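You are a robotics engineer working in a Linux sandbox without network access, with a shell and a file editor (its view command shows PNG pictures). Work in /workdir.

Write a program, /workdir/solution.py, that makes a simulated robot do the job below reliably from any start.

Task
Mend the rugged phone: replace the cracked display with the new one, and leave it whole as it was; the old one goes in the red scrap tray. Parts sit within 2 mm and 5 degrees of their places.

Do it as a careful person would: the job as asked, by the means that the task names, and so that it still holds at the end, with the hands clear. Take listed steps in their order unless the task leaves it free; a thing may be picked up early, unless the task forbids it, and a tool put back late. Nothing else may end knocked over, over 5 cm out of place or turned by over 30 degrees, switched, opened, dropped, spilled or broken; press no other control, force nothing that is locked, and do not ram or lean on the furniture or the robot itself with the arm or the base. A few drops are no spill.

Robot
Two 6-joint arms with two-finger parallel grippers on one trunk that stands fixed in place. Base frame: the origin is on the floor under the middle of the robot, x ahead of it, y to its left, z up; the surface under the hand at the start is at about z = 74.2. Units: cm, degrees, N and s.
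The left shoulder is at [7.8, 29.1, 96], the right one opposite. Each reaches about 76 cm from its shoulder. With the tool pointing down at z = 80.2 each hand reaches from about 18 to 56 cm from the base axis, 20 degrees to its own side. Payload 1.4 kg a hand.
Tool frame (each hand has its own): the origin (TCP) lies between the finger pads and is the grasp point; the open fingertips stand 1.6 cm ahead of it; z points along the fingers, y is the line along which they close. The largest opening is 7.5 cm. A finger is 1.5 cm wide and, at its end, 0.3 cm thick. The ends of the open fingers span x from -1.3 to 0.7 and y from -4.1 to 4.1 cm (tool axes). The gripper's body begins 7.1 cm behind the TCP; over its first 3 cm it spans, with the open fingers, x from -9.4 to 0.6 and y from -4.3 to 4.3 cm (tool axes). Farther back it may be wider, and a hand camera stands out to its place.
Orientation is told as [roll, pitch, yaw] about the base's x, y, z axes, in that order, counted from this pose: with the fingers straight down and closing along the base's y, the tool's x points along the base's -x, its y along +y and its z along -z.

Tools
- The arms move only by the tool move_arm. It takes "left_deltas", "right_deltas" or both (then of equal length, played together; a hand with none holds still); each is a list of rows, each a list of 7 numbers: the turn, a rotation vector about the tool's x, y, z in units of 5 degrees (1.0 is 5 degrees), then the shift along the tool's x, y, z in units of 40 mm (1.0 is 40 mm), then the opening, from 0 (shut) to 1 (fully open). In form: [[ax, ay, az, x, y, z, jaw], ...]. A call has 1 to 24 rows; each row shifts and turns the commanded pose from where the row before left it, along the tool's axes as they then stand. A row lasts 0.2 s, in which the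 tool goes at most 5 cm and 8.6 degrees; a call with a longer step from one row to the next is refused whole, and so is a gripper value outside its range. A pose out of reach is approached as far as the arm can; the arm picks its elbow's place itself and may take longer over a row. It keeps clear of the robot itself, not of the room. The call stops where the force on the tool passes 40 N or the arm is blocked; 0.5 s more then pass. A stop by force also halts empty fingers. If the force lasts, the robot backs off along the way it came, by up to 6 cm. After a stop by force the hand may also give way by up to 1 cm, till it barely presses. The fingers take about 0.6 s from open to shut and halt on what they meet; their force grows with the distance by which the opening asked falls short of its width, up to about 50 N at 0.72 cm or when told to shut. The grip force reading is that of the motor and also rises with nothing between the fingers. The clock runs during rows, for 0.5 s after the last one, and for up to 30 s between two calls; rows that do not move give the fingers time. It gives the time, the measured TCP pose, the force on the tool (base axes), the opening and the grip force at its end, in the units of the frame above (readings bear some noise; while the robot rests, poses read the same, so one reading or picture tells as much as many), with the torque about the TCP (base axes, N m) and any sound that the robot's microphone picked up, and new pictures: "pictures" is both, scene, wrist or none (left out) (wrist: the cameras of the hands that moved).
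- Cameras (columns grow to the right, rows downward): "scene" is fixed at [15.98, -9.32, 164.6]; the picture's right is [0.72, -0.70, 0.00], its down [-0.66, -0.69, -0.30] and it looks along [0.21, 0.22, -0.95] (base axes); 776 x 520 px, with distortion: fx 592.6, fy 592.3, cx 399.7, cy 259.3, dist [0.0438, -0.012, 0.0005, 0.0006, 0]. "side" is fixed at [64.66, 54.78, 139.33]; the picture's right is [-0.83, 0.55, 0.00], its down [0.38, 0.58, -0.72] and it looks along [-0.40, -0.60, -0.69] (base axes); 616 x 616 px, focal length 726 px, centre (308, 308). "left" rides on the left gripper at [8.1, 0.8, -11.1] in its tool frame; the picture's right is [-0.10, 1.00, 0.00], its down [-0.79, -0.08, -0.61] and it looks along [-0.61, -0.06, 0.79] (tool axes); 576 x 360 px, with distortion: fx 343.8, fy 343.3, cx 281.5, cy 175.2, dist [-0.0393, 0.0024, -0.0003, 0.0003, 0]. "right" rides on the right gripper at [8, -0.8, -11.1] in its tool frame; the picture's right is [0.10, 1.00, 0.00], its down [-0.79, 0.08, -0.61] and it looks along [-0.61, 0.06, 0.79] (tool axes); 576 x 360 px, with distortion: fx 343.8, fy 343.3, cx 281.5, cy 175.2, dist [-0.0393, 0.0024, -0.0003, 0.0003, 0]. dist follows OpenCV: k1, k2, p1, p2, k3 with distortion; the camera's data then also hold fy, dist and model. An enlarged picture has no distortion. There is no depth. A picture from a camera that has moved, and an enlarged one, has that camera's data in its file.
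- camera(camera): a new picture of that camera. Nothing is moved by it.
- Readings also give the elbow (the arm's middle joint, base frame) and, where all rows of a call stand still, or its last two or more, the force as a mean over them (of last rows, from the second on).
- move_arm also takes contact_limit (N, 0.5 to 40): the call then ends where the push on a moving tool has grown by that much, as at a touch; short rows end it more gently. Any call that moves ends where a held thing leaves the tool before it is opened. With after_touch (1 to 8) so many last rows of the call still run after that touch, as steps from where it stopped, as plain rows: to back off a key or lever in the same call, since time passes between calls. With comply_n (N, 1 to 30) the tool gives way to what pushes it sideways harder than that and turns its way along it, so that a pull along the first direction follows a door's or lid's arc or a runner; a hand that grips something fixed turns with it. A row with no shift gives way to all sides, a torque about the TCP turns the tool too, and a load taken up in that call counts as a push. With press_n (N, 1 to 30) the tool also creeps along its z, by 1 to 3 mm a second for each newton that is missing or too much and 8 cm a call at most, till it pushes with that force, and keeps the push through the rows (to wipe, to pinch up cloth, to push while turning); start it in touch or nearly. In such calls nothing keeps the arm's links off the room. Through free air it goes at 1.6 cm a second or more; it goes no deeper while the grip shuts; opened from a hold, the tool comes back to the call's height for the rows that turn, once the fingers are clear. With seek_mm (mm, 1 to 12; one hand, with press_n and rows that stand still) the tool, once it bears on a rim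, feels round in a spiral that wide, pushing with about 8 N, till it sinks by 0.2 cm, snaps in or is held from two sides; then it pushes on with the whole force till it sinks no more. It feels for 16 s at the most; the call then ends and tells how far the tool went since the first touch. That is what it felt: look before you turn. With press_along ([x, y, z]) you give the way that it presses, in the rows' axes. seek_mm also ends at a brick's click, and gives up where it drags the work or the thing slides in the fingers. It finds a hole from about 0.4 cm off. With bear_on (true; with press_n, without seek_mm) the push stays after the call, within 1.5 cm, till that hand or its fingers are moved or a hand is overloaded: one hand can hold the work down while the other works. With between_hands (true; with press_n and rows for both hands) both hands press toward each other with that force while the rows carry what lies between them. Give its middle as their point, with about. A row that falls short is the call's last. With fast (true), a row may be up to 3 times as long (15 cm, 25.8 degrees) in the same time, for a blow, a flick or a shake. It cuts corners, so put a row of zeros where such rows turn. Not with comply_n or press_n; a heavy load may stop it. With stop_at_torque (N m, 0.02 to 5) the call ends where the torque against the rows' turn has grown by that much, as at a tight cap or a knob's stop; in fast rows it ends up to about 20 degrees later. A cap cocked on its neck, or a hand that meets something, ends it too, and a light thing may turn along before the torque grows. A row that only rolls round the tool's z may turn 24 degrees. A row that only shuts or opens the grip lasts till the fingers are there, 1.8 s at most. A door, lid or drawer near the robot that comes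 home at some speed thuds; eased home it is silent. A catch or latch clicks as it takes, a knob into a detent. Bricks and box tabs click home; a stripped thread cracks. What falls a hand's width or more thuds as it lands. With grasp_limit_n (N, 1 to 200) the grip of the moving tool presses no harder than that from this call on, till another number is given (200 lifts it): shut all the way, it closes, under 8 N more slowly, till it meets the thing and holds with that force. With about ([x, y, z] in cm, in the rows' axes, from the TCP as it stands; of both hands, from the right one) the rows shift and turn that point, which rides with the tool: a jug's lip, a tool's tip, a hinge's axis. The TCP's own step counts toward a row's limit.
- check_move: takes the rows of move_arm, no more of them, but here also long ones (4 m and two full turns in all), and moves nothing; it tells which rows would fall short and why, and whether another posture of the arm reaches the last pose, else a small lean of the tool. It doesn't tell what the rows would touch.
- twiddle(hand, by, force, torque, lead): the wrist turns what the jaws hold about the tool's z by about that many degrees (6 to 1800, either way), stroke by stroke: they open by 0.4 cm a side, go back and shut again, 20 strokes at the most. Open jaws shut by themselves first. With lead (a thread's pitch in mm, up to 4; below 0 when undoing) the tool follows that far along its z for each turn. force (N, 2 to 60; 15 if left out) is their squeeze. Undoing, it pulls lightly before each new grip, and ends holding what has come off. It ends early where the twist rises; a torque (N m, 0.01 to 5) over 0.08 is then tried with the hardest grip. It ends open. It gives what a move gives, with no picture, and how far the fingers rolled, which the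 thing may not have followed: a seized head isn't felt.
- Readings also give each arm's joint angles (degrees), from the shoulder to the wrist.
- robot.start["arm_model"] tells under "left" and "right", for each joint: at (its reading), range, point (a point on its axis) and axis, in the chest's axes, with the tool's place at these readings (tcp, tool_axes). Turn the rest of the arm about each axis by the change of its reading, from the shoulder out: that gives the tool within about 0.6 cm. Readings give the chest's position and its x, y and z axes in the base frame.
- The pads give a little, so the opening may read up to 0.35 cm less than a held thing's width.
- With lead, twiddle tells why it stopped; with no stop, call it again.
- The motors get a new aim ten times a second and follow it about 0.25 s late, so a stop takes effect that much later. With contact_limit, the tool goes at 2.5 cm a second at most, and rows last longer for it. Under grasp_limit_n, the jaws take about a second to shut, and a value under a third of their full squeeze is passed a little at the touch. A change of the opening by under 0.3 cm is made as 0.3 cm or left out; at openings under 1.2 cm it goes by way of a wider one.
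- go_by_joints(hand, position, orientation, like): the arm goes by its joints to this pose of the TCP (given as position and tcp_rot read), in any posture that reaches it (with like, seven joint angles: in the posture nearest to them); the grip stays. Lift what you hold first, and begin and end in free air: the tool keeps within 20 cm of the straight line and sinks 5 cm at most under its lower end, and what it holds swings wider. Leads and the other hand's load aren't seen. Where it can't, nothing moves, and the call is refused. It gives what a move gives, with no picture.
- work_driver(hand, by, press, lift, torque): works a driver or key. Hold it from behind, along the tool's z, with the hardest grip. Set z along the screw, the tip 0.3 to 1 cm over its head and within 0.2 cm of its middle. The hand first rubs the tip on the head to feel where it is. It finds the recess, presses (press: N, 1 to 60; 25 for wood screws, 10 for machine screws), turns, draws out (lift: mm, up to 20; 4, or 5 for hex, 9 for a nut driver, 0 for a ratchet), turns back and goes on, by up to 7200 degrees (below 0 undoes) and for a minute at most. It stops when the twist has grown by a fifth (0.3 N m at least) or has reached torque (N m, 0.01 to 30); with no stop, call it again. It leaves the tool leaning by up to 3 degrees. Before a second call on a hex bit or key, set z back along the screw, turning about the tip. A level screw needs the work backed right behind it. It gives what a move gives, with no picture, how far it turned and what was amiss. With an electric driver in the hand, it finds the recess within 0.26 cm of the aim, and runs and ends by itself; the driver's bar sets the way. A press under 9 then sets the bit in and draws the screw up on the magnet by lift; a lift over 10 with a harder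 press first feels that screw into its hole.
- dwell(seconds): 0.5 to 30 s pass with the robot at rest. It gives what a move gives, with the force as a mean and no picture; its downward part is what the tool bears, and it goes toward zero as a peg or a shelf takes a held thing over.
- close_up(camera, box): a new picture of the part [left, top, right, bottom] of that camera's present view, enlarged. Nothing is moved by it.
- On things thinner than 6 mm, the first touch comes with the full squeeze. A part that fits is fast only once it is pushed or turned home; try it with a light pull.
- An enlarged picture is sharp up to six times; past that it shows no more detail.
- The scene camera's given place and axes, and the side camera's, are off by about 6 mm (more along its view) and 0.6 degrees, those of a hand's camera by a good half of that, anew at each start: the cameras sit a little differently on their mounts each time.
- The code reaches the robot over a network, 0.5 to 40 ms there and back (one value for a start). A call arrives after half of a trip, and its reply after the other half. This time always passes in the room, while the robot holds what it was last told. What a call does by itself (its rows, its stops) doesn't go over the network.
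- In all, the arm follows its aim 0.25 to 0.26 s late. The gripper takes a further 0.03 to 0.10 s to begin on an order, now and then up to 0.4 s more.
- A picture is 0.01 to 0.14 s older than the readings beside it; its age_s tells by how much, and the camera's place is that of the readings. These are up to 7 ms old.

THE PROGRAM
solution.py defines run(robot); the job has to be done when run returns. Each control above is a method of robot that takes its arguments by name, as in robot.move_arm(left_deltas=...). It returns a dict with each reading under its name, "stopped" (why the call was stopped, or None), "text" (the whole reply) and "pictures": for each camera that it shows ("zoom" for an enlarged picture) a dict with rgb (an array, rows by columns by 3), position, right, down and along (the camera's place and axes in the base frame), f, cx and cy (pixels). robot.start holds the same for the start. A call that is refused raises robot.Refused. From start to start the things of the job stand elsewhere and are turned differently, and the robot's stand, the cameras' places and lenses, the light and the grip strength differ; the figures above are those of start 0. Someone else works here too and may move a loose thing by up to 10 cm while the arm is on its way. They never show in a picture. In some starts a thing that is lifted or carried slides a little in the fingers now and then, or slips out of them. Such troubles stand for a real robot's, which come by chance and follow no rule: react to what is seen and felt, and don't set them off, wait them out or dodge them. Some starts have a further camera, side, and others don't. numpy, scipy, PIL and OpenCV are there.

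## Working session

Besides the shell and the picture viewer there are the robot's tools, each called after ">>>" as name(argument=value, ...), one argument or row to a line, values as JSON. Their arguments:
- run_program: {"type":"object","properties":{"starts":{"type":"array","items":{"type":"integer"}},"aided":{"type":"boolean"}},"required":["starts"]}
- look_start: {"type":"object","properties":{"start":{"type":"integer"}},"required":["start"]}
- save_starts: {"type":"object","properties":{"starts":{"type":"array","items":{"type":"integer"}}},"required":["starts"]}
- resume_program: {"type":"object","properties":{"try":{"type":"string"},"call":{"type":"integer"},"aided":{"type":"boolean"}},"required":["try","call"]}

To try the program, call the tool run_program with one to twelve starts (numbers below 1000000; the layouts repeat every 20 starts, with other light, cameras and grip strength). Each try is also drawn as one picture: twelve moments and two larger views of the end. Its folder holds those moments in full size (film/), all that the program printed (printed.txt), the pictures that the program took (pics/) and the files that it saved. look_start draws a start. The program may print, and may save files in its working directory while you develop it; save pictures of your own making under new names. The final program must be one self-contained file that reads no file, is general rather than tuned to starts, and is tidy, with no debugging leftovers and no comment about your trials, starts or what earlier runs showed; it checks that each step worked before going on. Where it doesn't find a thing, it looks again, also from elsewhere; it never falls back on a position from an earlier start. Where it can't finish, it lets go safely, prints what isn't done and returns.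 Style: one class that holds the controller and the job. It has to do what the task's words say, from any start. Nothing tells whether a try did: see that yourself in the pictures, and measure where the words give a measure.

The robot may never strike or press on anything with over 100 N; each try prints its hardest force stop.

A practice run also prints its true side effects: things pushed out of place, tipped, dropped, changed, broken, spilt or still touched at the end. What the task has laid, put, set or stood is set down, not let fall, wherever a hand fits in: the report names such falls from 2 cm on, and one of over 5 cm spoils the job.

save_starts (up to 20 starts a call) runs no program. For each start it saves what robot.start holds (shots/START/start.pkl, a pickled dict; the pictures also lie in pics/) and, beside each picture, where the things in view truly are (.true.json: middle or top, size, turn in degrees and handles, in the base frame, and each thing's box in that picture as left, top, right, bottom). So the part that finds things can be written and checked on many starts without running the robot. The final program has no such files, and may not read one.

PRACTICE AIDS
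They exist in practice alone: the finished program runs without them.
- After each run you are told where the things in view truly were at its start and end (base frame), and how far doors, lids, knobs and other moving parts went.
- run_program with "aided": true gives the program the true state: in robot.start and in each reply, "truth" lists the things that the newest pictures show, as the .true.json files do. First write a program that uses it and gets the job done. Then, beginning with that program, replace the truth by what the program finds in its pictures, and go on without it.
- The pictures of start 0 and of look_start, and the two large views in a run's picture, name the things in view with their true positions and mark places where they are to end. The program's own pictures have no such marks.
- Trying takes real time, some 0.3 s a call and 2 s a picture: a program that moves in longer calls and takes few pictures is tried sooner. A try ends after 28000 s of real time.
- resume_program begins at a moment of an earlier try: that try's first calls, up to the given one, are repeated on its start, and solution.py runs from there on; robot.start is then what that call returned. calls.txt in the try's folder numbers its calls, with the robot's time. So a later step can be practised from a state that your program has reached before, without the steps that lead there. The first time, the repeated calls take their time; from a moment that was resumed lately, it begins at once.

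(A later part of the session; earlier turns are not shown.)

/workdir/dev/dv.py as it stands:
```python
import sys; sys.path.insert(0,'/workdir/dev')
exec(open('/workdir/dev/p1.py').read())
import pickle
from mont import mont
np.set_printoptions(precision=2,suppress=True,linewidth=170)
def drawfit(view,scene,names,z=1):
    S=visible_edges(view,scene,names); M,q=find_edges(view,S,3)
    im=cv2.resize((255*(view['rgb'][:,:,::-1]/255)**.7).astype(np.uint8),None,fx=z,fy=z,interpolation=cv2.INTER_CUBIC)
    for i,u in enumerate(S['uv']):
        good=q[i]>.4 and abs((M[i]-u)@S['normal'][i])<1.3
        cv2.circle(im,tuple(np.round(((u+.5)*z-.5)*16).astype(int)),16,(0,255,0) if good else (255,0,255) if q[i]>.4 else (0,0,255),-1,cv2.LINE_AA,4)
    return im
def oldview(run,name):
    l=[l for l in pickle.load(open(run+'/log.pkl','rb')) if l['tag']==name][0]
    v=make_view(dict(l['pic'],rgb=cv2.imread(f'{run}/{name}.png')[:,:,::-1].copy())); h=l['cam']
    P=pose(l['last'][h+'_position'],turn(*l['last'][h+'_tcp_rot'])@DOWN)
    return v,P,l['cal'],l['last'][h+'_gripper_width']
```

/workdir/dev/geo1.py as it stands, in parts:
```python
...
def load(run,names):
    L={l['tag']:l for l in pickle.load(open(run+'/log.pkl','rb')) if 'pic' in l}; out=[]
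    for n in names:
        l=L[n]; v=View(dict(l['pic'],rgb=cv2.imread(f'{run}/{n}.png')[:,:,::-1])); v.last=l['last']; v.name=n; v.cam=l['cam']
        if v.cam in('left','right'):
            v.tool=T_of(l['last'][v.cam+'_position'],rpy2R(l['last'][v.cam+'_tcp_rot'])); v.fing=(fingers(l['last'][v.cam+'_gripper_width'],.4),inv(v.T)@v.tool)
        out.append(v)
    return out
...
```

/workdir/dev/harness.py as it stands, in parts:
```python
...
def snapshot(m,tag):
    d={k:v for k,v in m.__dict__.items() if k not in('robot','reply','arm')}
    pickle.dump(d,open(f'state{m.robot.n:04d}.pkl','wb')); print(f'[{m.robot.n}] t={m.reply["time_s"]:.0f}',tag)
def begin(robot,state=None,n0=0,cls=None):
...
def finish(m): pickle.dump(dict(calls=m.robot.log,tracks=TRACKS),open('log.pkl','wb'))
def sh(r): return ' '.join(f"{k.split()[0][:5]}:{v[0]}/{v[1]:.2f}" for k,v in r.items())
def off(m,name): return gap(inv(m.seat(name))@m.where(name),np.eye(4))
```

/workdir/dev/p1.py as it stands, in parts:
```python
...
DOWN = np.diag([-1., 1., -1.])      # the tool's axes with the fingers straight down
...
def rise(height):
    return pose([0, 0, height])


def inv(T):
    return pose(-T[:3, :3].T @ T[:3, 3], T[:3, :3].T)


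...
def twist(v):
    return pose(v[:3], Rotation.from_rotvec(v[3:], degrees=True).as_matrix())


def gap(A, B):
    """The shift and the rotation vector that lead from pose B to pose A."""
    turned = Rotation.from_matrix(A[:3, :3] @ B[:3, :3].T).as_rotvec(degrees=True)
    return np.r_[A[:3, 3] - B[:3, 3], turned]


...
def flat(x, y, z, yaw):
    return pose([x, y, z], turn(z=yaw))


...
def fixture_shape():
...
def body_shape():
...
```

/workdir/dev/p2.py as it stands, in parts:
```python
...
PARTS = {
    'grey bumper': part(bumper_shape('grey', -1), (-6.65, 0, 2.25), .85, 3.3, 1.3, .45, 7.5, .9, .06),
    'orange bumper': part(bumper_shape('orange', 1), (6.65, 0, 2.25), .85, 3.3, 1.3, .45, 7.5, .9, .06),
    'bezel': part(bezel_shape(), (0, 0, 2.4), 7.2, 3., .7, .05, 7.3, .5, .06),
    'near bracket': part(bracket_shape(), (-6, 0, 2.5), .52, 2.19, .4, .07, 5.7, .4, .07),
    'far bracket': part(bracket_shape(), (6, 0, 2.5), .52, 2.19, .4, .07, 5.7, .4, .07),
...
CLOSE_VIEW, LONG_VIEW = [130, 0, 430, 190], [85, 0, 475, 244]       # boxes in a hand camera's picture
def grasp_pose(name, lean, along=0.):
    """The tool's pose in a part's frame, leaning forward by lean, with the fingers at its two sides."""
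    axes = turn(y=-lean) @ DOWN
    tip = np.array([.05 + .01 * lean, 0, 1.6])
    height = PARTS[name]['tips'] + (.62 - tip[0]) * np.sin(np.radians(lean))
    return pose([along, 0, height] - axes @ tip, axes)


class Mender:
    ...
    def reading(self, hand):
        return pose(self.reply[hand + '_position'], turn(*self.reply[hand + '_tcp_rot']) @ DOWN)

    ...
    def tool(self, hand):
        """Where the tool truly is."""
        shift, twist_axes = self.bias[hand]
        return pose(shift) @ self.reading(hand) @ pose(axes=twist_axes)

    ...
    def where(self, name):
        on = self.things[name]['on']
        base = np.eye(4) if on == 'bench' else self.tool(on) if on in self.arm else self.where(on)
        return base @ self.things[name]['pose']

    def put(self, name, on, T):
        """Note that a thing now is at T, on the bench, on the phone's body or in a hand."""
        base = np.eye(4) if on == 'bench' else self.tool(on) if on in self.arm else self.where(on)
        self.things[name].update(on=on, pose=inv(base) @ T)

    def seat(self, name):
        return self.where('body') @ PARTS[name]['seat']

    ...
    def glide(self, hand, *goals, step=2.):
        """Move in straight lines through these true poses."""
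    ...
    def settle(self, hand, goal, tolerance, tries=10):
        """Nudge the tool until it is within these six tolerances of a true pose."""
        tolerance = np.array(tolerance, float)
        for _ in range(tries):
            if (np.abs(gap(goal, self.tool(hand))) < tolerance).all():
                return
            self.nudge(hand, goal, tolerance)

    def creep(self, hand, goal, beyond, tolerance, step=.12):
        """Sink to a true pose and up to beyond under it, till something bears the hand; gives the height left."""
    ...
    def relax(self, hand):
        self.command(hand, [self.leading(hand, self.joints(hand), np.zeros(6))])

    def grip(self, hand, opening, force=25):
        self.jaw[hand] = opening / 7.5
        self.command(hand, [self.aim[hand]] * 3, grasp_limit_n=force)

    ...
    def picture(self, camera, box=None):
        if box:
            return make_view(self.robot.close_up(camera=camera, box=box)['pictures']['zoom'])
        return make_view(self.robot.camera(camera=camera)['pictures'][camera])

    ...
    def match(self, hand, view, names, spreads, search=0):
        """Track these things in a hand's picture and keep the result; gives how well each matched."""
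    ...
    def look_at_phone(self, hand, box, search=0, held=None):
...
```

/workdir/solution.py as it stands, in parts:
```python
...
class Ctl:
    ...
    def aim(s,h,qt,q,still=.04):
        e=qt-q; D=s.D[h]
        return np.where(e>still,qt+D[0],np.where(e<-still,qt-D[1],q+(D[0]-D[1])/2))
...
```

```bash
cd /workdir; cat dev/e20.py; cat dev/ctl0.py; cat dev/e22.py; cat dev/res.py
```

```text
KP=np.array([80,80,80,10,10,10.])
def run(robot):
    s=Job(robot); h='left'; s.dR={k:np.eye(3) for k in s.K}; s.W=T_of([38,4.5,74.2])
    try: go(s,h)
    finally: s.save()
def push(s,h,q,w):
    T,J=s.K[h].fk(q,True); return s.K[h].fk(q+np.degrees(J[:3].T@w*(180/np.pi)/100/KP))
def hold(s,tip,o,F=(5,10,15,19)):
    h='right'; R=orient(*o); tip=np.array(tip); d=R[:2,2]/np.linalg.norm(R[:2,2])
    s.send(h,[s.W@tipT(tip+[*(-8*d),8],R),0.],step=3); s.line(h,s.W@tipT(tip+[0,0,2],R),2)
    s.line(h,s.W@tipT(tip+[0,0,-1.1],R),.5); s.stat(h,'touch'); q=s.q(h)
    for f in F: s.send(h,[push(s,h,q,f*np.array([*(.2*d),-1]))],step=4.9)
    s.stat(h,'press'); s.held=(q,tip,R,d)
def unhold(s):
    h='right'; q,tip,R,d=s.held
    s.send(h,[s.K[h].fk(q)],step=2); s.line(h,s.W@tipT(tip+[0,0,2.5],R),1); s.send(h,[s.W@tipT(tip+[*(-8*d),8],R),T_of([32,-25,92],rpy2R([0,0,0]))],step=3)
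def pick(s,h,name,sol,x,z,pitch,via=0):
    R=rpy2R([0,pitch,0]); at=lambda dz,x=x,y=0: s.W@tipT([x,y,z+dz],R)@T_of([0,0,0],s.dR[h].T)
    s.line(h,at(4,x,via),2); s.line(h,at(3),2); s.fix(h,sol,True,name=name+'_a')
    s.line(h,at(1.4)); s.settle(h,at(1.4),.1,tries=3); s.fix(h,sol,name=name+'_b'); s.settle(h,at(1.4),.1,tries=4)
    s.line(h,at(0),.5); s.settle(h,at(0),.08,tries=6); s.stat(h,'down',at(0))
    s.relax(h); s.grip(h,0,grasp_limit_n=25); s.stat(h,'shut',at(0)); s.view(h,name+'_d'); s.view(h,name+'_s',box=[150,150,450,450],cam='side')
    return at
def pull(s,h):
    q=s.q(h); P=s.pose(h)
    for f in np.arange(3,30,1.5):
        s.send(h,[push(s,h,q,[0,0,f])]*2); s.stat(h,f'pull{f:.1f}',P)
        if perr(s.pose(h),P)[2]>.5 or 'pop' in s.last['text']: break
def park(s,h,name,at,park,low):
    s.line(h,at(4,*park),3); s.line(h,at(1-low,*park)); s.view(h,name+'_p0')
    s.line(h,at(-low,*park),.5); s.stat(h,'park',at(-low,*park)); s.view(h,name+'_p1')
    s.grip(h,7.5); s.line(h,at(4,*park)); s.view(h,name+'_p3')
def go(s,h):
    s.send('right',[T_of([32,-25,92],rpy2R([0,0,0]))])
    s.send(h,[T_of([26,4.5,90],rpy2R([0,0,0]))]); s.calibrate(h); s.send(h,[T_of([45,14,86],rpy2R([0,0,0]))])
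    hold(s,(2.2,.8,2.9),(75,68,-90)); s.send(h,[T_of([31,16,84],rpy2R([0,-10,0]))])
    at=pick(s,h,'grey',model(),-6.67,2.8,-14,6); pull(s,h); s.line(h,at(3)); s.line(h,at(4,-7,12),2); park(s,h,'grey',at,(2,22),2.2); unhold(s)
    hold(s,(0,.5,2.9),(15,45,80))
    at=pick(s,h,'orange',model(parts=['orange','bezel']),6.67,2.8,0,8); pull(s,h); s.line(h,at(3)); s.line(h,at(4,8,21),2); s.line(h,at(4,-12,21),2); park(s,h,'orange',at,(-12,18),2.2); s.line(h,at(4,-12,22),2); s.line(h,at(4,6,20),3)
    at=pick(s,h,'bezel',model(parts=['bezel']),6,2.4,0,8); pull(s,h); s.line(h,at(.7)); s.view(h,'bezel_u'); unhold(s); s.line(h,at(4)); s.view(h,'bezel_v'); park(s,h,'bezel',at,(6,-10.5),2.35)
    k=0
    for p,r in(((-6,0,7),(0,0,0)),((0,0,7),(0,0,0)),((5,0,6.5),(0,0,0)),((6,0,6.5),(0,0,-80)),((0,0,7),(0,0,-80)),((-6,0,6.5),(0,0,-80)),((-6,0,6.5),(0,0,50))):
        s.line(h,s.at(h,p,r),3); s.view(h,f'in{k}'); s.view(h,f'in{k}z',box=[200,50,360,150]); k+=1
# development controller (needs base.py + vis0.py text in front)
FING=dict(y0=0.016,bx=-.504,bz=1.618,cx=-1.711,cy=0.006,az=1.608,dy=.271,ey=.55)
def fmodel(g,w):
    X=[];T=[]
    for sg in (1,-1):
        A=[.6,g['y0'],g['az']];B=[g['bx'],g['y0'],g['bz']];C=[g['cx'],g['cy'],.2];D=[.65,g['dy'],1.55];E=[.65,g['ey'],0.]
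        top0=[.62,.14,1.6];top1=[.62,.22,1.6]
        for a,b,n,lo in ((C,B,8,.1),(B,A,8,.15),(top0,top1,4,0.1),(D,E,12,.1)):
            a=(np.array(a)+[0,w/2,0])*[1,sg,1];b=(np.array(b)+[0,w/2,0])*[1,sg,1]
            for u in np.linspace(lo,1-lo,n): X.append(a+u*(b-a));T.append((b-a)*sg)
    return np.array(X),np.array(T)
def fsamples(v,T,g,w):
    X,tg=fmodel(g,w); uv=v.px(app(T,X)); t=v.px(app(T,X+.01*tg))-uv; t/=np.linalg.norm(t,axis=1)[:,None]
    n=len(X); return dict(X=X,uv=uv,nr=np.c_[t[:,1],-t[:,0]],a=np.full(n,MATS.index('finger')),b=np.zeros(n,int))
def fmeasure(v,S,reach):
    R=[measure(v,dict(S,b=S['b']*0+MATS.index(m)),reach) for m in('mat','blue','yellow','red','white')]
    q=np.array([r[1] for r in R]); k=q.argmax(0); n=np.arange(len(k))
    inside=(S['uv']>6).all(1)&(S['uv']<v.size-6).all(1)
    return np.array([r[0] for r in R])[k,n],q[k,n]*inside
def perr(A,B): return np.r_[A[:3,3]-B[:3,3],Rot.from_matrix(A[:3,:3]@B[:3,:3].T).as_rotvec(degrees=True)]
class Ctl:
    def __init__(s,robot):
        s.r=robot; s.last=robot.start; s.log=[]; s.n=0; s.calls=0
        s.K={h:Kin(robot.start,h) for h in('left','right')}
        s.cmd={h:s.pose(h) for h in s.K}; s.jaw={h:1. for h in s.K}
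        s.D={h:np.array([[.55,1.3,.85,.6,.68,.6],[.55,1.85,1.2,.6,.68,.6]]) for h in s.K}
        s.cal={}
    def pose(s,h): return T_of(np.array(s.last[h+'_position'],float),rpy2R(s.last[h+'_tcp_rot']))
    def q(s,h):
        K=s.K[h]; qr=np.array(s.last[h+'_joint angles'])[JI]; q=qr.copy(); T=s.pose(h)
        for _ in range(2):
            F,J=K.fk(q,True); w=np.r_[[6.]*3,[1.]*3]
            q+=np.linalg.lstsq(np.r_[J*w[:,None],np.eye(6)],np.r_[perr(T,F)*w,qr-q],rcond=None)[0]
        return q
    def send(s,h,way,step=4.,astep=8.,tag='',**kw):
        rows=[]; T=s.cmd[h]
        for W in way:
            if not isinstance(W,np.ndarray): s.jaw[h]=W; W=T
            e=perr(W,T); n=max(1,int(np.ceil(max(np.linalg.norm(e[:3])/step,np.linalg.norm(e[3:])/astep))))
            for i in range(n):
                R=T[:3,:3]; rows.append([float(x) for x in(*(R.T@e[3:]/n/5),*(R.T@e[:3]/n/4),s.jaw[h])])
                T=T_of(T[:3,3]+e[:3]/n,Rot.from_rotvec(e[3:]/n,degrees=True).as_matrix()@R)
        s.cmd[h]=T; qb=s.q(h)
        for i in range(0,len(rows),24):
            s.last=s.r.move_arm(**{h+'_deltas':rows[i:i+24]},**kw); s.calls+=1
            if 'heard' in s.last['text']: print('   HEARD',s.last['text'].split('heard:')[1].strip())
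            if s.last['stopped']:
                print('STOPPED',s.last['stopped']); s.cmd={k:s.pose(k) for k in s.K}; break
            if 'out of reach' in s.last['text']: print('REACH',s.last['text'].split('out of reach')[1][30:150])
        s.log.append(dict(tag=tag,h=h,cmd=T,qb=qb,q=s.q(h),rep={k:v for k,v in s.last.items() if k not in('pictures','truth')}))
    def stat(s,h,tag,T=None):
        L=s.last; e=perr(s.pose(h),s.cmd[h] if T is None else T)
        print(f"{tag:10s} n={s.calls} t={L['time_s']:.0f} p={L[h+'_position']} e={e.round(2)} F={L[h+'_ft_force']} w={L[h+'_gripper_width']} g={L[h+'_gripper_force']} {L.get('sound','')}")
    def aim(s,h,qt,q,still=.04):
        e=qt-q; D=s.D[h]
        return np.where(e>still,qt+D[0],np.where(e<-still,qt-D[1],q+(D[0]-D[1])/2))
    def line(s,h,T,step=1.,**kw):
        K=s.K[h]; q=s.q(h); P=K.fk(q); e=perr(T,P); n=max(1,int(np.ceil(max(np.linalg.norm(e[:3])/step,np.linalg.norm(e[3:])/6)))); way=[]
        for i in range(1,n+1):
            W=T_of(P[:3,3]+e[:3]*i/n,Rot.from_rotvec(e[3:]*i/n,degrees=True).as_matrix()@P[:3,:3])
            qt=K.ik(W,q); way.append(K.fk(s.aim(h,qt,q,.04/n))); q=qt
        s.send(h,way+[way[-1]],tag='line',**kw)
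    def settle(s,h,T,tol=.05,atol=.4,tries=12,verbose=False):
        K=s.K[h]
        for i in range(tries):
            q=s.q(h); qt=K.ik(T,q); F,J=K.fk(q,True); e=perr(T,s.pose(h))
            if verbose: print('   ',e.round(2),(qt-q).round(2))
            if np.abs(e[:3]).max()<tol and np.abs(e[3:]).max()<atol: break
            d=qt-q; reach=np.linalg.norm(J[:3],axis=0); still=np.minimum(tol*.5/reach,atol*.5)
            qc=s.aim(h,qt-np.sign(d)*.05,q,still); s.send(h,[K.fk(qc)]*2,tag='settle')
            q2=s.q(h)
            for j in range(6):
                if abs(d[j])>still[j]:
                    k=int(d[j]<0); lag=abs(qc[j]-q2[j])
                    if abs(q2[j]-q[j])>.04: s.D[h][k,j]+=.4*(lag-s.D[h][k,j])
                    else: s.D[h][k,j]+=.07
        return i
    def resync(s,h):
        T=s.pose(h); s.last=s.r.go_by_joints(hand=h,position=[float(x) for x in T[:3,3]],orientation=[float(x) for x in R2rpy(T[:3,:3])],like=s.last[h+'_joint angles']); s.cmd[h]=T; s.stat(h,'resync')
    def relax(s,h):
        q=s.q(h); s.send(h,[s.K[h].fk(s.aim(h,q,q))],tag='relax')
    def grip(s,h,w,**kw):
        s.send(h,[w/7.5,w/7.5,w/7.5],tag='grip',**kw)
    def view(s,h,name=None,box=[130,0,430,190],cam=None):
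        r=s.r.close_up(camera=cam or h,box=box) if box else s.r.camera(camera=cam or h)
        p=r['pictures']['zoom' if box else cam or h]; v=View(p); v.tool=s.pose(h); v.w=s.last[h+'_gripper_width']
        name=name or f'p{s.n:03d}'; s.n+=1; cv2.imwrite(name+'.png',p['rgb'][:,:,::-1])
        s.log.append(dict(tag=name,cam=cam or h,box=box,pic={k:x for k,x in p.items() if k!='rgb'},cal=s.cal.get(h),last={k:x for k,x in s.last.items() if k not in('pictures','truth')}))
        v.nom=inv(v.T)@v.tool
        return v
    def calibrate(s,h):
        s.grip(h,5.3); v=s.view(h,'cal'+h); T0=v.nom
        S=fsamples(v,T0,FING,v.w); sh,sc=coarse(v,S,45); T=T_of([sh[0]/v.f*15,sh[1]/v.f*15,0])@T0
        for reach in (14,8,4,3):
            S=fsamples(v,T,FING,v.w); M,q=fmeasure(v,S,reach); T,r,H=solve(v,S,M,q,T,(T0,np.array([.5,.5,.5,.3,.3,.3])),reach/2.5,np.zeros(3))
        s.cal[h]=T; print('cal',untwist(inv(T0)@T).round(2),np.median(np.abs(r)).round(2)); s.grip(h,7.5)
    def locate(s,h,sol,W,first=True,name=None,box=[130,0,430,190]):
        """W: believed pose of the thing in the reading frame. Returns pose in tool."""
        v=s.view(h,name,box); C=s.cal[h]; T=C@inv(v.tool)@W; fing=(fingers(v.w,.15),C)
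        pr=(T,np.array([2,2,2,5,5,5.]))
        if first:
            S=samples(v,[(sol,T),fing],0); sh,sc=coarse(v,S,90)
            T=T_of([0,0,0],Rot.from_rotvec([-sh[1]/v.f,sh[0]/v.f,0]).as_matrix())@T
        for reach in ((20,12,6,3,3) if first else (10,5,3)):
            S=samples(v,[(sol,T),fing],0); M,q=measure(v,S,reach); T,r,H=solve(v,S,M,q,T,pr,max(1,reach/2.5),np.zeros(3))
        s.log[-1]['T']=T
        print('   locate good',int(((q>.35)&(np.abs(r)<1)).sum()),'of',len(r))
        return inv(C)@T
    def save(s): pickle.dump(s.log,open('log.pkl','wb'))
G=dict(px=9.2,py=4.55,pz=.73,pr=.81,wx=5.02,wy=2.29,by=3.0,bz0=2.34,bz=3.1,ux0=5.82,ux1=7.52,uy=3.3,uz=3.55,uzl=2.25,bodyy=2.85,bodyz=1.4,kx=7.77,ky=3.39,kx0=5.78,kz=1.7)
def model(g=G,parts=('orange','grey','bezel')):
    S=[Solid('blue',(-g['px'],g['px']),(-g['py'],g['py']),(0,g['pz']),g['pr']),
       Solid('black',(-7.2,7.2),(-g['bodyy'],g['bodyy']),(g['bodyz'],2.4),.5),
       Solid('black',(-5,5),(-2,2),(.5,1.5),track=False),
       Solid('glass',(-5.2,5.2),(-2.5,2.5),(2.4,2.9),track=False)]
    for s in (1,-1):
        if 'bezel' in parts: S+=[Solid('yellow',(-7.2,7.2),(s*g['wy'],s*g['by']),(2.92,g['bz'])),Solid('yellow',(-7.2,7.2),(s*2.87,s*g['by']),(g['bz0'],2.92)),Solid('yellow',(s*g['wx'],s*7.2),(-2.5,2.5),(2.92,g['bz']))]
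        m='orange' if s>0 else 'grey'
        if m in parts: S+=[Solid(m,(s*g['ux0'],s*g['ux1']),(-g['uy'],g['uy']),(3.1,g['uz']),.15)]
        for t in (1,-1):
            if m in parts: S+=[Solid(m,(s*g['ux0'],s*g['ux1']),(t*3.05,t*g['uy']),(g['uzl'],3.1),track=False)]
            S+=[Solid('black',(s*g['kx0'],s*g['kx']),(t*2.9,t*g['ky']),(g['pz'],g['kz'])),Solid('black',(s*7.3,s*g['kx']),(t*1.4,t*g['ky']),(g['pz'],g['kz'])),Solid('metal',(s*8.3,s*8.9),(t*3.65,t*4.25),(.8,.95),.3,track=False)]
    return S
class Job(Ctl):
    def fix(s,h,sol,first=False,**kw):
        """update phone pose s.W (level, reading frame) and s.dR (true = read @ dR)"""
        X=s.locate(h,sol,s.pose(h)@inv(s.true(h))@s.W,first,**kw); P=s.pose(h); Wr=P@X
        yaw=np.degrees(np.arctan2(Wr[1,0],Wr[0,0])); Rw=Rot.from_euler('z',yaw,degrees=True).as_matrix()
        Rt=Rw@X[:3,:3].T; s.dR[h]=P[:3,:3].T@Rt; s.W=T_of(P[:3,3]+Rt@X[:3,3],Rw)
        print('   W',s.W[:3,3].round(2),round(yaw,2),'dR',Rot.from_matrix(s.dR[h]).as_rotvec(degrees=True).round(2),'tool',(inv(X)[:3,3]).round(2))
    def true(s,h): return s.pose(h)@T_of([0,0,0],s.dR[h])
    def at(s,h,p,rpy=(0,0,0)): return s.W@T_of(p,rpy2R(rpy)@s.dR[h].T)

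def orient(az,tilt,spin):
    return Rot.from_euler('z',az,degrees=True).as_matrix()@Rot.from_euler('y',-tilt,degrees=True).as_matrix()@Rot.from_euler('z',spin,degrees=True).as_matrix()@R0
def tipT(p,R): return T_of(np.array(p)-R@[0,0,1.6],R)
def run(robot):
    print([k for k in robot.start])
    s=resumed(robot,[38.1,4.8,74.25])
    try: go(s,'left')
    finally: s.save()
def pick(s,h,name,sol,x,z,w,pitch=0,F=20):
    R=rpy2R([0,pitch,0]); at=lambda dz,x=x,y=0: s.W@tipT([x,y,z+dz],R)@T_of([0,0,0],s.dR[h].T)
    s.line(h,at(4),2); s.grip(h,w); s.line(h,at(3),2); s.fix(h,sol,True,name=name+'_a')
    s.line(h,at(1.)); s.settle(h,at(1.),.1,tries=3); s.fix(h,sol,name=name+'_b'); s.settle(h,at(1.),.1,tries=4)
    s.line(h,at(0),.5); s.settle(h,at(0),.06,tries=8); s.stat(h,'down',at(0)); s.fix(h,sol,name=name+'_c')
    s.relax(h); s.grip(h,0,grasp_limit_n=F); s.stat(h,'shut',at(0)); s.view(h,name+'_d')
    s.line(h,at(.8),.5); s.stat(h,'up',at(.8)); s.view(h,name+'_e')
    return at
def park(s,h,name,at,park,low,w):
    s.line(h,at(4)); s.line(h,at(4,*park),3); s.line(h,at(1-low,*park)); s.view(h,name+'_p0')
    s.line(h,at(-low,*park),.5); s.stat(h,'park',at(-low,*park)); s.view(h,name+'_p1')
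    s.grip(h,w); s.line(h,at(4,*park)); s.view(h,name+'_p3')
def go(s,h):
    s.resync(h); s.line(h,s.at(h,(6,0,9)),2)
    at=pick(s,h,'far',inner(['far','near','display']),6,2.6,5.6); park(s,h,'far',at,(-8,9),2.5,5.6)
    at=pick(s,h,'near',inner(['near','display']),-6,2.6,5.6); park(s,h,'near',at,(-11,9),2.5,5.6)
    at=pick(s,h,'disp',inner(['display']),0,2.65,6.2); park(s,h,'disp',at,(-10,-9),2.4,6.2)
    k=0; s.grip(h,7.5)
    for p,r in(((-6,0,7),(0,0,0)),((0,0,7),(0,0,0)),((5,0,6.5),(0,0,0)),((6,0,6.5),(0,0,-80)),((0,0,7),(0,0,-80)),((-6,0,6.5),(0,0,-80))):
        s.line(h,s.at(h,p,r),3); s.view(h,f'in{k}'); s.view(h,f'in{k}z',box=[200,50,360,150]); k+=1
def inner(parts):
    S=[Solid('blue',(-9.2,9.2),(-4.55,4.55),(0,.78),.82),
       Solid('black',(-7.2,7.2),(-2.85,2.85),(1.4,2.38),.49),
       Solid('body',(-7.2,7.2),(-2.85,2.85),(2.38,2.4),.49),
       Solid('black',(-5,5),(-2,2),(.5,1.5),track=False)]
    if 'display' in parts: S+=[Solid('body',(-5.19,5.19),(-2.5,2.5),(2.4,2.86),.3,track=False),Solid('glass',(-5.19,5.19),(-2.5,2.5),(2.86,2.88),.3),Solid('orange',(5,5.65),(-1.74,1.74),(2.4,2.5)),Solid('metal',(-5.65,-5),(-1.74,1.74),(2.4,2.5),track=False)]
    else: S+=[Solid('finger',(-5.6,5.6),(-2.4,2.4),(2.4,2.42),track=False)]
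    for s in (1,-1):
        if ('far' if s>0 else 'near') in parts: S+=[Solid('metal',(s*5.48,s*6.52),(-2.19,2.19),(2.5,2.89))]
        S+=[Solid('black',(s*5.68,s*6.52),(-2.5,2.5),(2.4,2.5)),Solid('black',(-4.98,4.98),(s*2.55,s*2.665),(2.4,2.55))]
        for t in (1,-1):
            S+=[Solid('black',(s*5.75,s*7.74),(t*2.95,t*3.38),(.78,1.75)),Solid('black',(s*7.3,s*7.74),(t*1.3,t*3.38),(.78,1.75)),Solid('metal',(s*8.3,s*8.9),(t*3.65,t*4.25),(.8,.95),.3,track=False)]
    return S
def resumed(robot,W):
    st=pickle.load(open('/workdir/shots/15/start.pkl','rb'))
    class R:
        start=dict(st,**{k:v for k,v in robot.start.items() if k!='pictures'})
        def __getattr__(s,k): return getattr(robot,k)
    s=Job(R()); s.dR={k:np.eye(3) for k in s.K}; s.W=T_of(W)
    s.cal['left']=[l['cal'] for l in pickle.load(open('/workdir/runs/020_start15/log.pkl','rb')) if l.get('cal') is not None][-1]
    return s
KP=np.array([80,80,80,10,10,10.])
def push(s,h,q,w):
    T,J=s.K[h].fk(q,True); return s.K[h].fk(q+np.degrees(J[:3].T@w*(180/np.pi)/100/KP))
```

```bash
cd /workdir; cat dev/base.py; cat dev/t1.py; cat dev/hand.py; cat dev/search2.py; cat dev/mont.py; sed -n 215,235p runs/022_start15/calls.txt | cut -c1-220; ls runs/022_start15 runs/022_start15/film
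```

```text
import numpy as np, cv2, pickle, time
from scipy.spatial.transform import Rotation as Rot
R0 = np.diag([-1., 1., -1.])
def rpy2R(r): return Rot.from_euler('xyz', r, degrees=True).as_matrix() @ R0
def R2rpy(R): return Rot.from_matrix(R @ R0).as_euler('xyz', degrees=True)
class Dev:
    def __init__(s, robot):
        s.r = robot; s.last = robot.start; s.log = []; s.n = 0
        s.cmd = {h: s.pose(h) for h in ('left', 'right')}
        s.jaw = {'left': 1., 'right': 1.}
    def pose(s, h): return np.array(s.last[h+'_position'], float), rpy2R(s.last[h+'_tcp_rot'])
    def rows(s, h, way, step=3.0, astep=6.0):
        p, R = s.cmd[h]; out = []
        for (q, Q, j) in way:
            q = p if q is None else np.array(q, float); Q = R if Q is None else Q
            rv = Rot.from_matrix(R.T @ Q).as_rotvec(degrees=True)
            n = max(1, int(np.ceil(max(np.linalg.norm(q-p)/step, np.linalg.norm(rv)/astep))))
            d = (q-p)/n
            if j is not None: s.jaw[h] = j
            for i in range(n):
                out.append([*(rv/n/5), *(R.T @ d/4), s.jaw[h]])
                R = R @ Rot.from_rotvec(rv/n, degrees=True).as_matrix()
            p = q
        s.cmd[h] = (p, R)
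        return [[float(x) for x in r] for r in out]
    def go(s, h, way, tag='', step=3.0, astep=6.0, **kw):
        rows = s.rows(h, way, step, astep)
        for i in range(0, len(rows), 24):
            s.last = s.r.move_arm(**{h+'_deltas': rows[i:i+24]}, **kw)
        L = s.last
        e = s.pose(h)[0]-s.cmd[h][0]
        er = Rot.from_matrix(s.pose(h)[1] @ s.cmd[h][1].T).as_rotvec(degrees=True)
        print(f"{tag:10s} t={L['time_s']:.1f} cmd={s.cmd[h][0].round(2)} got={L[h+'_position']} e={e.round(2)} er={er.round(1)} F={L[h+'_ft_force']} w={L[h+'_gripper_width']} g={L[h+'_gripper_force']} q={L[h+'_joint angles']} {L['stopped'] or ''}")
        s.log.append(dict(tag=tag, h=h, cmd=s.cmd[h], rows=rows, rep={k: v for k, v in L.items() if k != 'pictures'}))
        return L
    def pic(s, cam, name, box=None):
        r = s.r.camera(camera=cam) if box is None else s.r.close_up(camera=cam, box=box)
        p = r['pictures'][cam if box is None else 'zoom']
        cv2.imwrite(name+'.png', p['rgb'][:, :, ::-1])
        s.log.append(dict(tag=name, cam=cam, box=box, pic={k: v for k, v in p.items() if k != 'rgb'}, rep={k: v for k, v in r.items() if k != 'pictures'}, last={k: v for k, v in s.last.items() if k != 'pictures'}))
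        return p
    def save(s): pickle.dump(s.log, open('log.pkl', 'wb'))

JI = [0, 1, 3, 4, 5, 6]
def T_of(p, R):
    T = np.eye(4); T[:3, :3] = R; T[:3, 3] = p; return T
class Kin:
    def __init__(s, start, h):
        m = start['arm_model'][h]
        C = np.array(start['chest axes'], float).T; c = np.array(start['chest position'], float)
        s.q0 = np.array(m['at'])[JI]; s.rng = np.array(m['range'])[JI]
        s.pt = np.array(m['point'])[JI] @ C.T + c
        ax = np.array(m['axis'])[JI] @ C.T; s.ax = ax/np.linalg.norm(ax, axis=1)[:, None]
        s.M = T_of(C @ m['tcp'] + c, Rot.from_matrix(C @ np.array(m['tool_axes']).T).as_matrix())
    def fk(s, q, jac=False):
        T = np.eye(4); A = []; P = []
        Rs = Rot.from_rotvec(s.ax*(np.asarray(q)-s.q0)[:, None], degrees=True).as_matrix()
        for i in range(6):
            A.append(T[:3, :3] @ s.ax[i]); P.append(T[:3, :3] @ s.pt[i]+T[:3, 3])
            T = T @ T_of(s.pt[i]-Rs[i] @ s.pt[i], Rs[i])
        T = T @ s.M
        if not jac: return T
        A = np.array(A); P = np.array(P)
        return T, np.vstack([np.cross(A, T[:3, 3]-P).T*np.pi/180, A.T])
    def ik(s, T, q):
        q = np.array(q, float)
        for _ in range(30):
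            F, J = s.fk(q, True)
            e = np.r_[T[:3, 3]-F[:3, 3], Rot.from_matrix(T[:3, :3] @ F[:3, :3].T).as_rotvec(degrees=True)]
            if np.abs(e).max() < 1e-5: break
            d = np.linalg.solve(J.T @ J+1e-6*np.eye(6), J.T @ e)
            q += d*min(1, 15/np.abs(d).max())
        return q

def project(p, X):
    d = np.atleast_2d(X)-p['position']
    z = d @ p['along']; x = d @ p['right']/z; y = d @ p['down']/z
    if 'dist' in p:
        k1, k2, p1, p2, k3 = p['dist']; r = x*x+y*y; g = 1+r*(k1+r*(k2+r*k3))
        x, y = x*g+2*p1*x*y+p2*(r+2*x*x), y*g+p1*(r+2*y*y)+2*p2*x*y
    return np.c_[p['cx']+p['f']*x, p['cy']+p.get('fy', p['f'])*y]
from dv import *
import time
ims=[]
for n in('in0','in1','in2','in3','in3z','in4','in5','in5z','in2z'):
    v,P,C,w=oldview('runs/022_start15',n)
    sc={'tool':dict(on='camera',pose=C,shape=finger_shape(w)),'slack':dict(on='tool',pose=np.eye(4)),'fixture':dict(on='slack',pose=inv(P)@flat(38.1,4.8,74.2,-.7),shape=fixture_shape()),'body':dict(on='fixture',pose=np.eye(4),shape=body_shape())}
    t=time.time(); r=track(v,sc,['fixture','body'],dict(slack=[1,1,1,3,3,3],body=[.07,.07,.01,.05,.05,.5]),60)
    print(n,r,gap(sc['body']['pose'],np.eye(4)),round(time.time()-t,2)); ims.append(drawfit(v,sc,['fixture','body']))
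mont(ims)
import sys; sys.path.insert(0,'/workdir/dev')
from base import *; from vis0 import app, inv
import itertools
from scipy.spatial import ConvexHull
def box(x,y,z): return np.array(list(itertools.product(x,y,z)),float)
def cyl(c,ax,r,l0,l1,n=10):
    ax=np.array(ax,float); u=np.cross(ax,[.3,.5,.81]); u/=np.linalg.norm(u); v=np.cross(ax,u); a=np.arange(n)*2*np.pi/n
    return np.concatenate([np.array(c)+ax*l+r*(np.cos(a)[:,None]*u+np.sin(a)[:,None]*v) for l in(l0,l1)])
def hand(w,side=1):
    P=[]
    for s in(1,-1):
        P.append(np.array([[x,s*(w/2+y),z] for z,x0,th in((1.6,-.5,.27),(0,-1.9,.55),(-5.2,-6,2.4)) for x in(x0,.65) for y in(0,th)]))
        P.append(box((-6.,.65),(s*w/2,s*(w/2+2.4)),(-5.2,-7.1)))
        P.append(box((-9.4,.65),(s*(w/2-.5),s*(w/2+3.5)),(-6.2,-7.3)))
    P.append(box((-9.4,.65),(-4.3,4.3),(-7.1,-10.1)))
    P.append(cyl([-4.38,0,0],[0,0,1],3,-10,-18))
    P.append(cyl([8.1,.8*side,-11.1],[-.61,-.06*side,.79],1.5,-2.6,-.4,6))
    return P
def links(K,q):
    """hulls of wrist motor and forearm in base frame"""
    T=np.eye(4); A=[];P=[]
    Rs=Rot.from_rotvec(K.ax*(np.asarray(q)-K.q0)[:,None],degrees=True).as_matrix()
    for i in range(6):
        A.append(T[:3,:3]@K.ax[i]);P.append(T[:3,:3]@K.pt[i]+T[:3,3]); T=T@T_of(K.pt[i]-Rs[i]@K.pt[i],Rs[i])
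    f=P[3]-P[2]; L=np.linalg.norm(f)
    return [cyl(P[4],A[4],3.2,*((-6,5.5) if (A[4]@(P[4]-P[5]))>0 else (-5.5,6))),cyl(P[3],A[3],3.3,-4,4),cyl(P[2],f/L,3.8,0,L),np.r_[cyl(P[4],A[4],2,-2,2),cyl(P[3],A[3],3,-3,3)]]
if __name__=='__main__':
    from mont import mont
    run='/workdir/runs/012_start15'; L=[l for l in pickle.load(open(run+'/log.pkl','rb')) if 'pic' in l]
    st=pickle.load(open('/workdir/shots/15/start.pkl','rb')); K=Kin(st,'left'); ims=[]
    for l in L:
        im=cv2.imread(f"{run}/{l['tag']}.png"); im=(255*(im/255.)**.6).astype(np.uint8); T=T_of(l['last']['left_position'],rpy2R(l['last']['left_tcp_rot']))
        for H in [app(T,x) for x in hand(l['last']['left_gripper_width'])]+links(K,np.array(l['last']['left_joint angles'])[JI]):
            uv=project(l['pic'],H); cv2.polylines(im,[cv2.convexHull(uv.astype(np.float32)).astype(np.int32)],True,(0,255,255),1)
        ims.append(im)
    mont([ims[i] for i in(0,1,3,4,7,8,10,11)],4,W=480,H=480)
from search import *
KP=np.array([80,80,80,10,10,10.])
def fmax(q,t=.25):
    T,J=KK['right'].fk(q,True); Jr=J[:3]*180/np.pi/100; C=Jr@np.diag(1/KP)@Jr.T*100; best=0
    for a in np.arange(8)*np.pi/4:
        f=np.array([t*np.cos(a),t*np.sin(a),-1]); c=np.linalg.norm(C@f)-np.linalg.norm(f)/2.5
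        best=max(best,min(4./max(c,1e-3),35))
    return best
if __name__=='__main__':
  for o in((75,62,60),(60,45,75),(75,68,-90),(45,30,-45),(35,48,-80)):
    q=ik('right',T_of([38,4.5,74.2],np.eye(3))@tipT([0,0,2.95],orient(*o)))[0]; print(o,q,fmax(q,0),fmax(q))
  for name,x,pitch,w,tips in(('orange',6.67,0,6.8,(0,2,4)),('orange',6.67,-15,6.8,(0,2,4)),('grey',-6.67,-14,6.8,(-2,0,1,2)),('bezel',4,-10,6.2,(-4,-2,0))):
    Tw,tree=worker(x,(0,pitch,0),w); res=[]
    for tx in tips:
      for az in range(0,181,15):
        for tilt in(25,35,45,55,65,72):
          for spin in range(-180,180,15):
            T=tipT([tx,0,2.95],orient(az,tilt,spin)); X=app(T,HC); e=envclear(X[far])
            if e<1.3: continue
            d=tree.query(X[::2],distance_upper_bound=6)[0].min()
            if d<1.2: continue
            ms=[];fs=[]
            for L in LAY[:3]+LAY[6:]:
                b=ik('right',T_of([*L,74.2],np.eye(3))@T); ms.append(b[1] if b else -99)
                if ms[-1]<3: break
                fs.append(fmax(b[0]))
            if min(ms)>=3: res.append((min(fs),min(d,6),e,tx,az,tilt,spin,min(ms),max(fs)))
    res.sort(reverse=True); print(name,pitch,len(res))
    for tx in tips:
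        for r in [r for r in res if r[3]==tx][:4]: print('   ',np.array(r))
import sys, cv2, numpy as np
def mont(files, cols=3, out='/tmp/a.png', W=576, H=360):
    ims=[]
    for f in files:
        im = cv2.imread(f) if isinstance(f,str) else f
        s=min(W/im.shape[1],H/im.shape[0])
        if abs(s-1)>0.01: im=cv2.resize(im,None,fx=s,fy=s,interpolation=cv2.INTER_AREA if s<1 else cv2.INTER_CUBIC)
        c=np.zeros((H,W,3),np.uint8); im=im[:H,:W]; c[:im.shape[0],:im.shape[1]]=im
        if isinstance(f,str): cv2.putText(c,f.split('/')[-1][:-4],(3,12),0,0.45,(0,255,255),1)
        ims.append(c)
    while len(ims)%cols: ims.append(ims[0]*0)
    cv2.imwrite(out,np.vstack([np.hstack(ims[i:i+cols]) for i in range(0,len(ims),cols)]))
if __name__=='__main__':
    mont(sys.argv[2:],int(sys.argv[1]))
215 227.8 s close_up
216 228.6 s move_arm
217 230.5 s move_arm
218 230.5 s close_up
219 231.6 s move_arm
220 231.6 s close_up
221 233.1 s move_arm
222 234.8 s move_arm
223 236.7 s move_arm
224 236.7 s close_up
225 237.8 s move_arm
226 237.8 s close_up
227 239.1 s move_arm
228 241.2 s move_arm
229 241.2 s close_up
230 242.6 s move_arm
231 244.1 s move_arm
232 244.1 s close_up
233 244.1 s close_up
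234 245.4 s move_arm
235 245.4 s close_up
runs/022_start15:
calls.txt
disp_a.png
disp_b.png
disp_c.png
disp_d.png
disp_e.png
disp_p0.png
disp_p1.png
disp_p3.png
far_a.png
far_b.png
far_c.png
far_d.png
far_e.png
far_p0.png
far_p1.png
far_p3.png
film
film.png
in0.png
in0z.png
in1.png
in1z.png
in2.png
in2z.png
in3.png
in3z.png
in4.png
in4z.png
in5.png
in5z.png
log.pkl
near_a.png
near_b.png
near_c.png
near_d.png
near_e.png
near_p0.png
near_p1.png
near_p3.png
pics
printed.txt
solution.py

runs/022_start15/film:
00_149s.png
01_157s.png
02_165s.png
03_175s.png
04_185s.png
05_196s.png
06_196s.png
07_206s.png
08_218s.png
09_230s.png
10_244s.png
11_252s.png
```

View /workdir/start0/pics/000_scene.png

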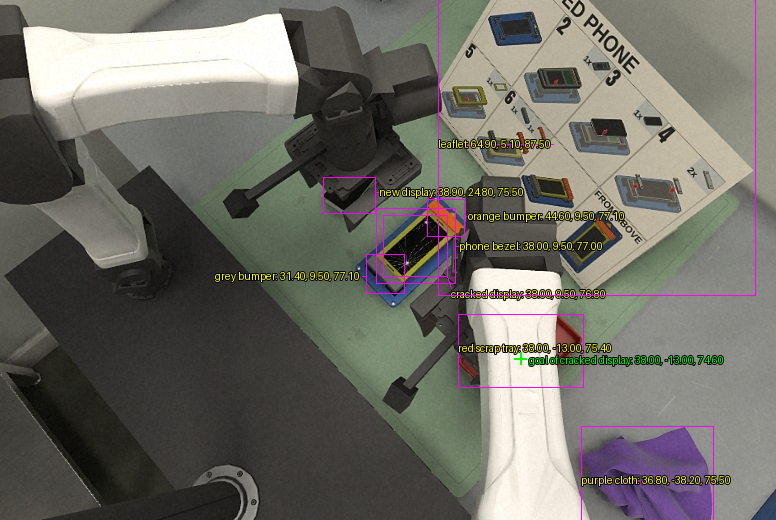

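```bash
cd /workdir; cat > dev/e26.py <<'EOF'
def resync(m,h):
    T=m.reading(h); rpy=Rotation.from_matrix(T[:3,:3]@DOWN).as_euler('xyz',degrees=True)
    m.reply=m.robot.go_by_joints(hand=h,position=[float(x) for x in T[:3,3]],orientation=[float(x) for x in rpy],like=m.reply[h+'_joint angles']); m.aim[h]=T
def run(robot):
    m=begin(robot,n0=221); h='left'
    try: go(m,h)
    finally: finish(m)
TOL=[.04,.04,.1,.5,.5,.25]
def fit(m,h,name,d=np.zeros(6),box=CLOSE_VIEW):
    goal=lambda z: rise(z)@m.seat(name)@twist(np.array(d,float))@inv(m.things[name]['pose'])
    e=PARTS[name]['entry']
    m.glide(h,goal(e+1.2)); r=m.look_at_phone(h,box,50,name); print(' look',sh(r),off(m,name),gap(m.things[name]['pose'],inv(grasp_pose(name,0))))
    m.glide(h,goal(e+.35),step=.5)
    for i in range(4):
        r=m.look_at_phone(h,box,0,name); print(' look',m.robot.n,sh(r),off(m,name))
        if i and (np.abs(gap(goal(e+.3),m.tool(h)))<1.5*np.array(TOL)).all(): break
        m.settle(h,goal(e+.3),TOL); print('  settled',m.robot.n,off(m,name))
    left=m.creep(h,goal(0),.3,TOL); print(' crept',m.robot.n,round(left,2),off(m,name))
    r=m.look_at_phone(h,box,0,name); print(' look',sh(r),off(m,name))
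    return goal
def go(m,h):
    m.in_camera[h]=[l['cal'] for l in pickle.load(open('/workdir/runs/020_start15/log.pkl','rb')) if l.get('cal') is not None][-1]
    m.jaw[h]=0.; m.jaw['right']=0.; resync(m,h)
    name='cracked display'
    m.things['fixture']=dict(on='bench',pose=flat(38.1,4.8,74.2,-.7),shape=fixture_shape())
    m.things['body']=dict(on='fixture',pose=np.eye(4),shape=body_shape())
    m.things[name]=dict(on=h,pose=inv(grasp_pose(name,0)),shape=PARTS[name]['shape'])
    for n,p in(('far bracket',(29.9,13.7,74.2,-4)),('near bracket',(26.7,13.7,74.2,0)),('bezel',(35.9,-4.7,74.2,0)),('orange bumper',(26.1,23.2,74.2,0)),('grey bumper',(40.3,26.5,74.2,0))):
        m.things[n]=dict(on='bench',pose=flat(*p),shape=PARTS[n]['shape'])
    r=m.look_at_phone(h,LONG_VIEW,80,name); print(sh(r),off(m,name)); snapshot(m,'held')
    for d in ([0]*6,[.1,0,0,0,0,0],[0,.1,0,0,0,0],[-.2,0,0,0,0,0],[0,0,0,0,0,0]):
        print('offset',d); goal=fit(m,h,name,d)
    m.relax(h); m.grip(h,6.3); m.put(name,'body',m.where(name)); m.glide(h,rise(2)@m.tool(h))
    v=m.picture(h,LONG_VIEW); r=m.match(h,v,['fixture','body',name],{'slack':[.3,.3,.3,1,1,1],'body':[.05,.05,1e-3,1e-2,1e-2,.4],name:[.1,.1,.1,1,1,1]}); print(sh(r),off(m,name)); snapshot(m,'seated')
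EOF
cat dev/p1.py dev/p2.py dev/harness.py dev/e26.py > solution.py
```

```text
(no output)
```

>>> resume_program(
  try="022_start15",
  call=221,
)

```text
start 15: the program ran to its end; ended at 312 s after 118 calls; force stops 0; side effects: none; picture: runs/026_start15/film.png
truly, at the start (base frame, cm): rugged phone body middle [38.0, 4.5, 76.3], turned -90.0 degrees; new display middle [38.8, 16.9, 75.5], turned -63.0 degrees; phone bezel middle [38.0, 4.5, 77.0], turned -90.0 degrees; orange bumper middle [44.6, 4.5, 77.1], turned -90.0 degrees; grey bumper middle [31.4, 4.5, 77.1], turned -90.0 degrees; cracked display middle [38.0, 4.5, 76.8], turned -90.0 degrees; scrap top [38.0, -18.0, 74.6], turned -90.0 degrees; red scrap tray middle [38.0, -18.0, 75.4], turned -90.0 degrees; purple cloth middle [36.8, -43.2, 75.5], its own corners [[40.0, -36.5, 74.2], [33.7, -41.9, 74.1], [31.2, -53.6, 74.1], [47.6, -42.1, 74.1]], 25% lying open; screen rest middle [38.8, 16.9, 74.7], turned -66.0 degrees; leaflet middle [69.7, 0.6, 87.5], turned -88.0 degrees
truly, at the end (base frame, cm): rugged phone body middle [38.0, 4.5, 76.3], turned -90.0 degrees; new display middle [38.8, 16.9, 75.5], turned -63.0 degrees; display bracket middle [29.9, 13.7, 74.4], turned -94.0 degrees; display bracket middle [26.7, 13.7, 74.4], turned -91.0 degrees; phone bezel middle [35.9, -4.7, 74.5], turned -91.0 degrees; orange bumper middle [26.1, 23.2, 74.9], turned -90.0 degrees; grey bumper middle [40.3, 26.5, 74.9], turned -90.0 degrees; cracked display middle [38.0, 4.6, 76.8], turned -90.0 degrees; scrap top [38.0, -18.0, 74.6], turned -90.0 degrees; red scrap tray middle [38.0, -18.0, 75.4], turned -90.0 degrees; purple cloth middle [36.8, -43.2, 75.5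], its own corners [[40.0, -36.5, 74.2], [33.7, -41.9, 74.1], [31.2, -53.6, 74.1], [47.6, -42.1, 74.1]], 25% lying open; leaflet middle [69.7, 0.6, 87.5], turned -88.0 degrees
0.07 -0.04  2.01  0.54]
 look 259 fixtu:62/1.00 body:108/1.00 crack:133/0.82 [-0.04  0.05  0.54  0.02  0.41  0.23]
  settled 262 [ 0.08  0.01  0.48 -0.28  0.21 -0.08]
 look 263 fixtu:62/1.00 body:90/0.98 crack:133/0.58 [ 0.1  -0.02  0.39 -0.35 -0.54  0.17]
 crept 268 0.13 [ 0.16 -0.08  0.13 -0.05 -0.44  0.07]
 look fixtu:62/1.00 body:84/0.94 crack:96/0.75 [ 0.2  -0.13  0.27 -0.31 -1.81  0.06]
offset [0, 0.1, 0, 0, 0, 0]
 look fixtu:63/1.00 body:70/0.94 crack:92/0.77 [ 0.03 -0.08  1.15  0.29 -0.56 -0.27] [-0.1  -0.01  0.06 -0.09 -0.26  0.27]
 look 273 fixtu:62/1.00 body:98/0.96 crack:94/0.74 [-0.08  0.1   0.49 -0.08  0.05 -0.11]
  settled 283 [ 0.03  0.07  0.42  0.43 -0.35  0.17]
 look 284 fixtu:62/1.00 body:131/0.95 crack:135/0.80 [ 0.08  0.16  0.38  0.75 -0.83  0.25]
  settled 285 [ 0.05  0.1   0.42 -0.16 -0.33 -0.02]
 look 286 fixtu:62/1.00 body:130/0.95 crack:95/0.79 [-0.04  0.03  0.39 -0.1   0.01 -0.05]
  settled 288 [-0.02  0.07  0.37  0.3  -0.08 -0.06]
 look 289 fixtu:62/1.00 body:134/0.93 crack:100/0.75 [ 0.01  0.07  0.39  0.36 -0.58 -0.17]
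 crept 295 -0.11 [ 0.04  0.01 -0.11  0.06 -0.18 -0.06]
 look fixtu:62/1.00 body:182/0.86 crack:130/0.67 [ 0.06  0.02 -0.05  0.14 -0.58 -0.07]
offset [-0.2, 0, 0, 0, 0, 0]
 look fixtu:63/1.00 body:101/0.98 crack:99/0.86 [ 0.22 -0.19  1.24 -0.79  0.14 -0.1 ] [-0.1  -0.01  0.05 -0.18 -0.62  0.31]
 look 300 fixtu:62/1.00 body:85/0.94 crack:128/0.80 [-0.11  0.03  0.81 -0.1   0.58  0.26]
  settled 301 [-0.24  0.04  0.43  0.01  0.28 -0.05]
 look 302 fixtu:63/0.98 body:101/0.94 crack:96/0.79 [-0.26  0.03  0.43 -0.09  0.44  0.1 ]
 crept 309 -0.05 [-0.11 -0.03 -0.05 -0.09 -0.26 -0.  ]
 look fixtu:63/0.98 body:126/0.97 crack:61/0.69 [-0.03 -0.04 -0.02 -0.28 -0.6  -0.09]
offset [0, 0, 0, 0, 0, 0]
 look fixtu:63/1.00 body:82/0.94 crack:96/0.79 [ 0.18 -0.1   1.35 -0.02 -0.32 -0.11] [-0.11 -0.02  0.07 -0.23  0.07  0.31]
 look 314 fixtu:63/0.98 body:150/0.92 crack:129/0.78 [-0.38  0.07  0.47  0.21  0.61  0.08]
  settled 324 [-0.05 -0.09  0.42  0.02  0.01 -0.11]
 look 325 fixtu:61/1.00 body:160/0.84 crack:130/0.66 [-0.02 -0.03  0.3  -0.09  0.17  0.19]
  settled 327 [ 0.01 -0.03  0.42 -0.29  0.07 -0.21]
 look 328 fixtu:62/1.00 body:108/0.94 crack:91/0.79 [-0.04  0.02  0.34 -0.13  0.1  -0.2 ]
 crept 334 -0.08 [ 0.05 -0.07 -0.08 -0.23 -0.3  -0.  ]
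 look fixtu:60/1.00 body:161/0.90 crack:130/0.77 [ 0.08 -0.1   0.03 -0.59 -0.09 -0.08]
fixtu:154/0.95 body:421/0.94 crack:117/0.88 [ 0.06 -0.07  0.04 -0.68  0.2  -0.07]
[339] t=312 seated
```

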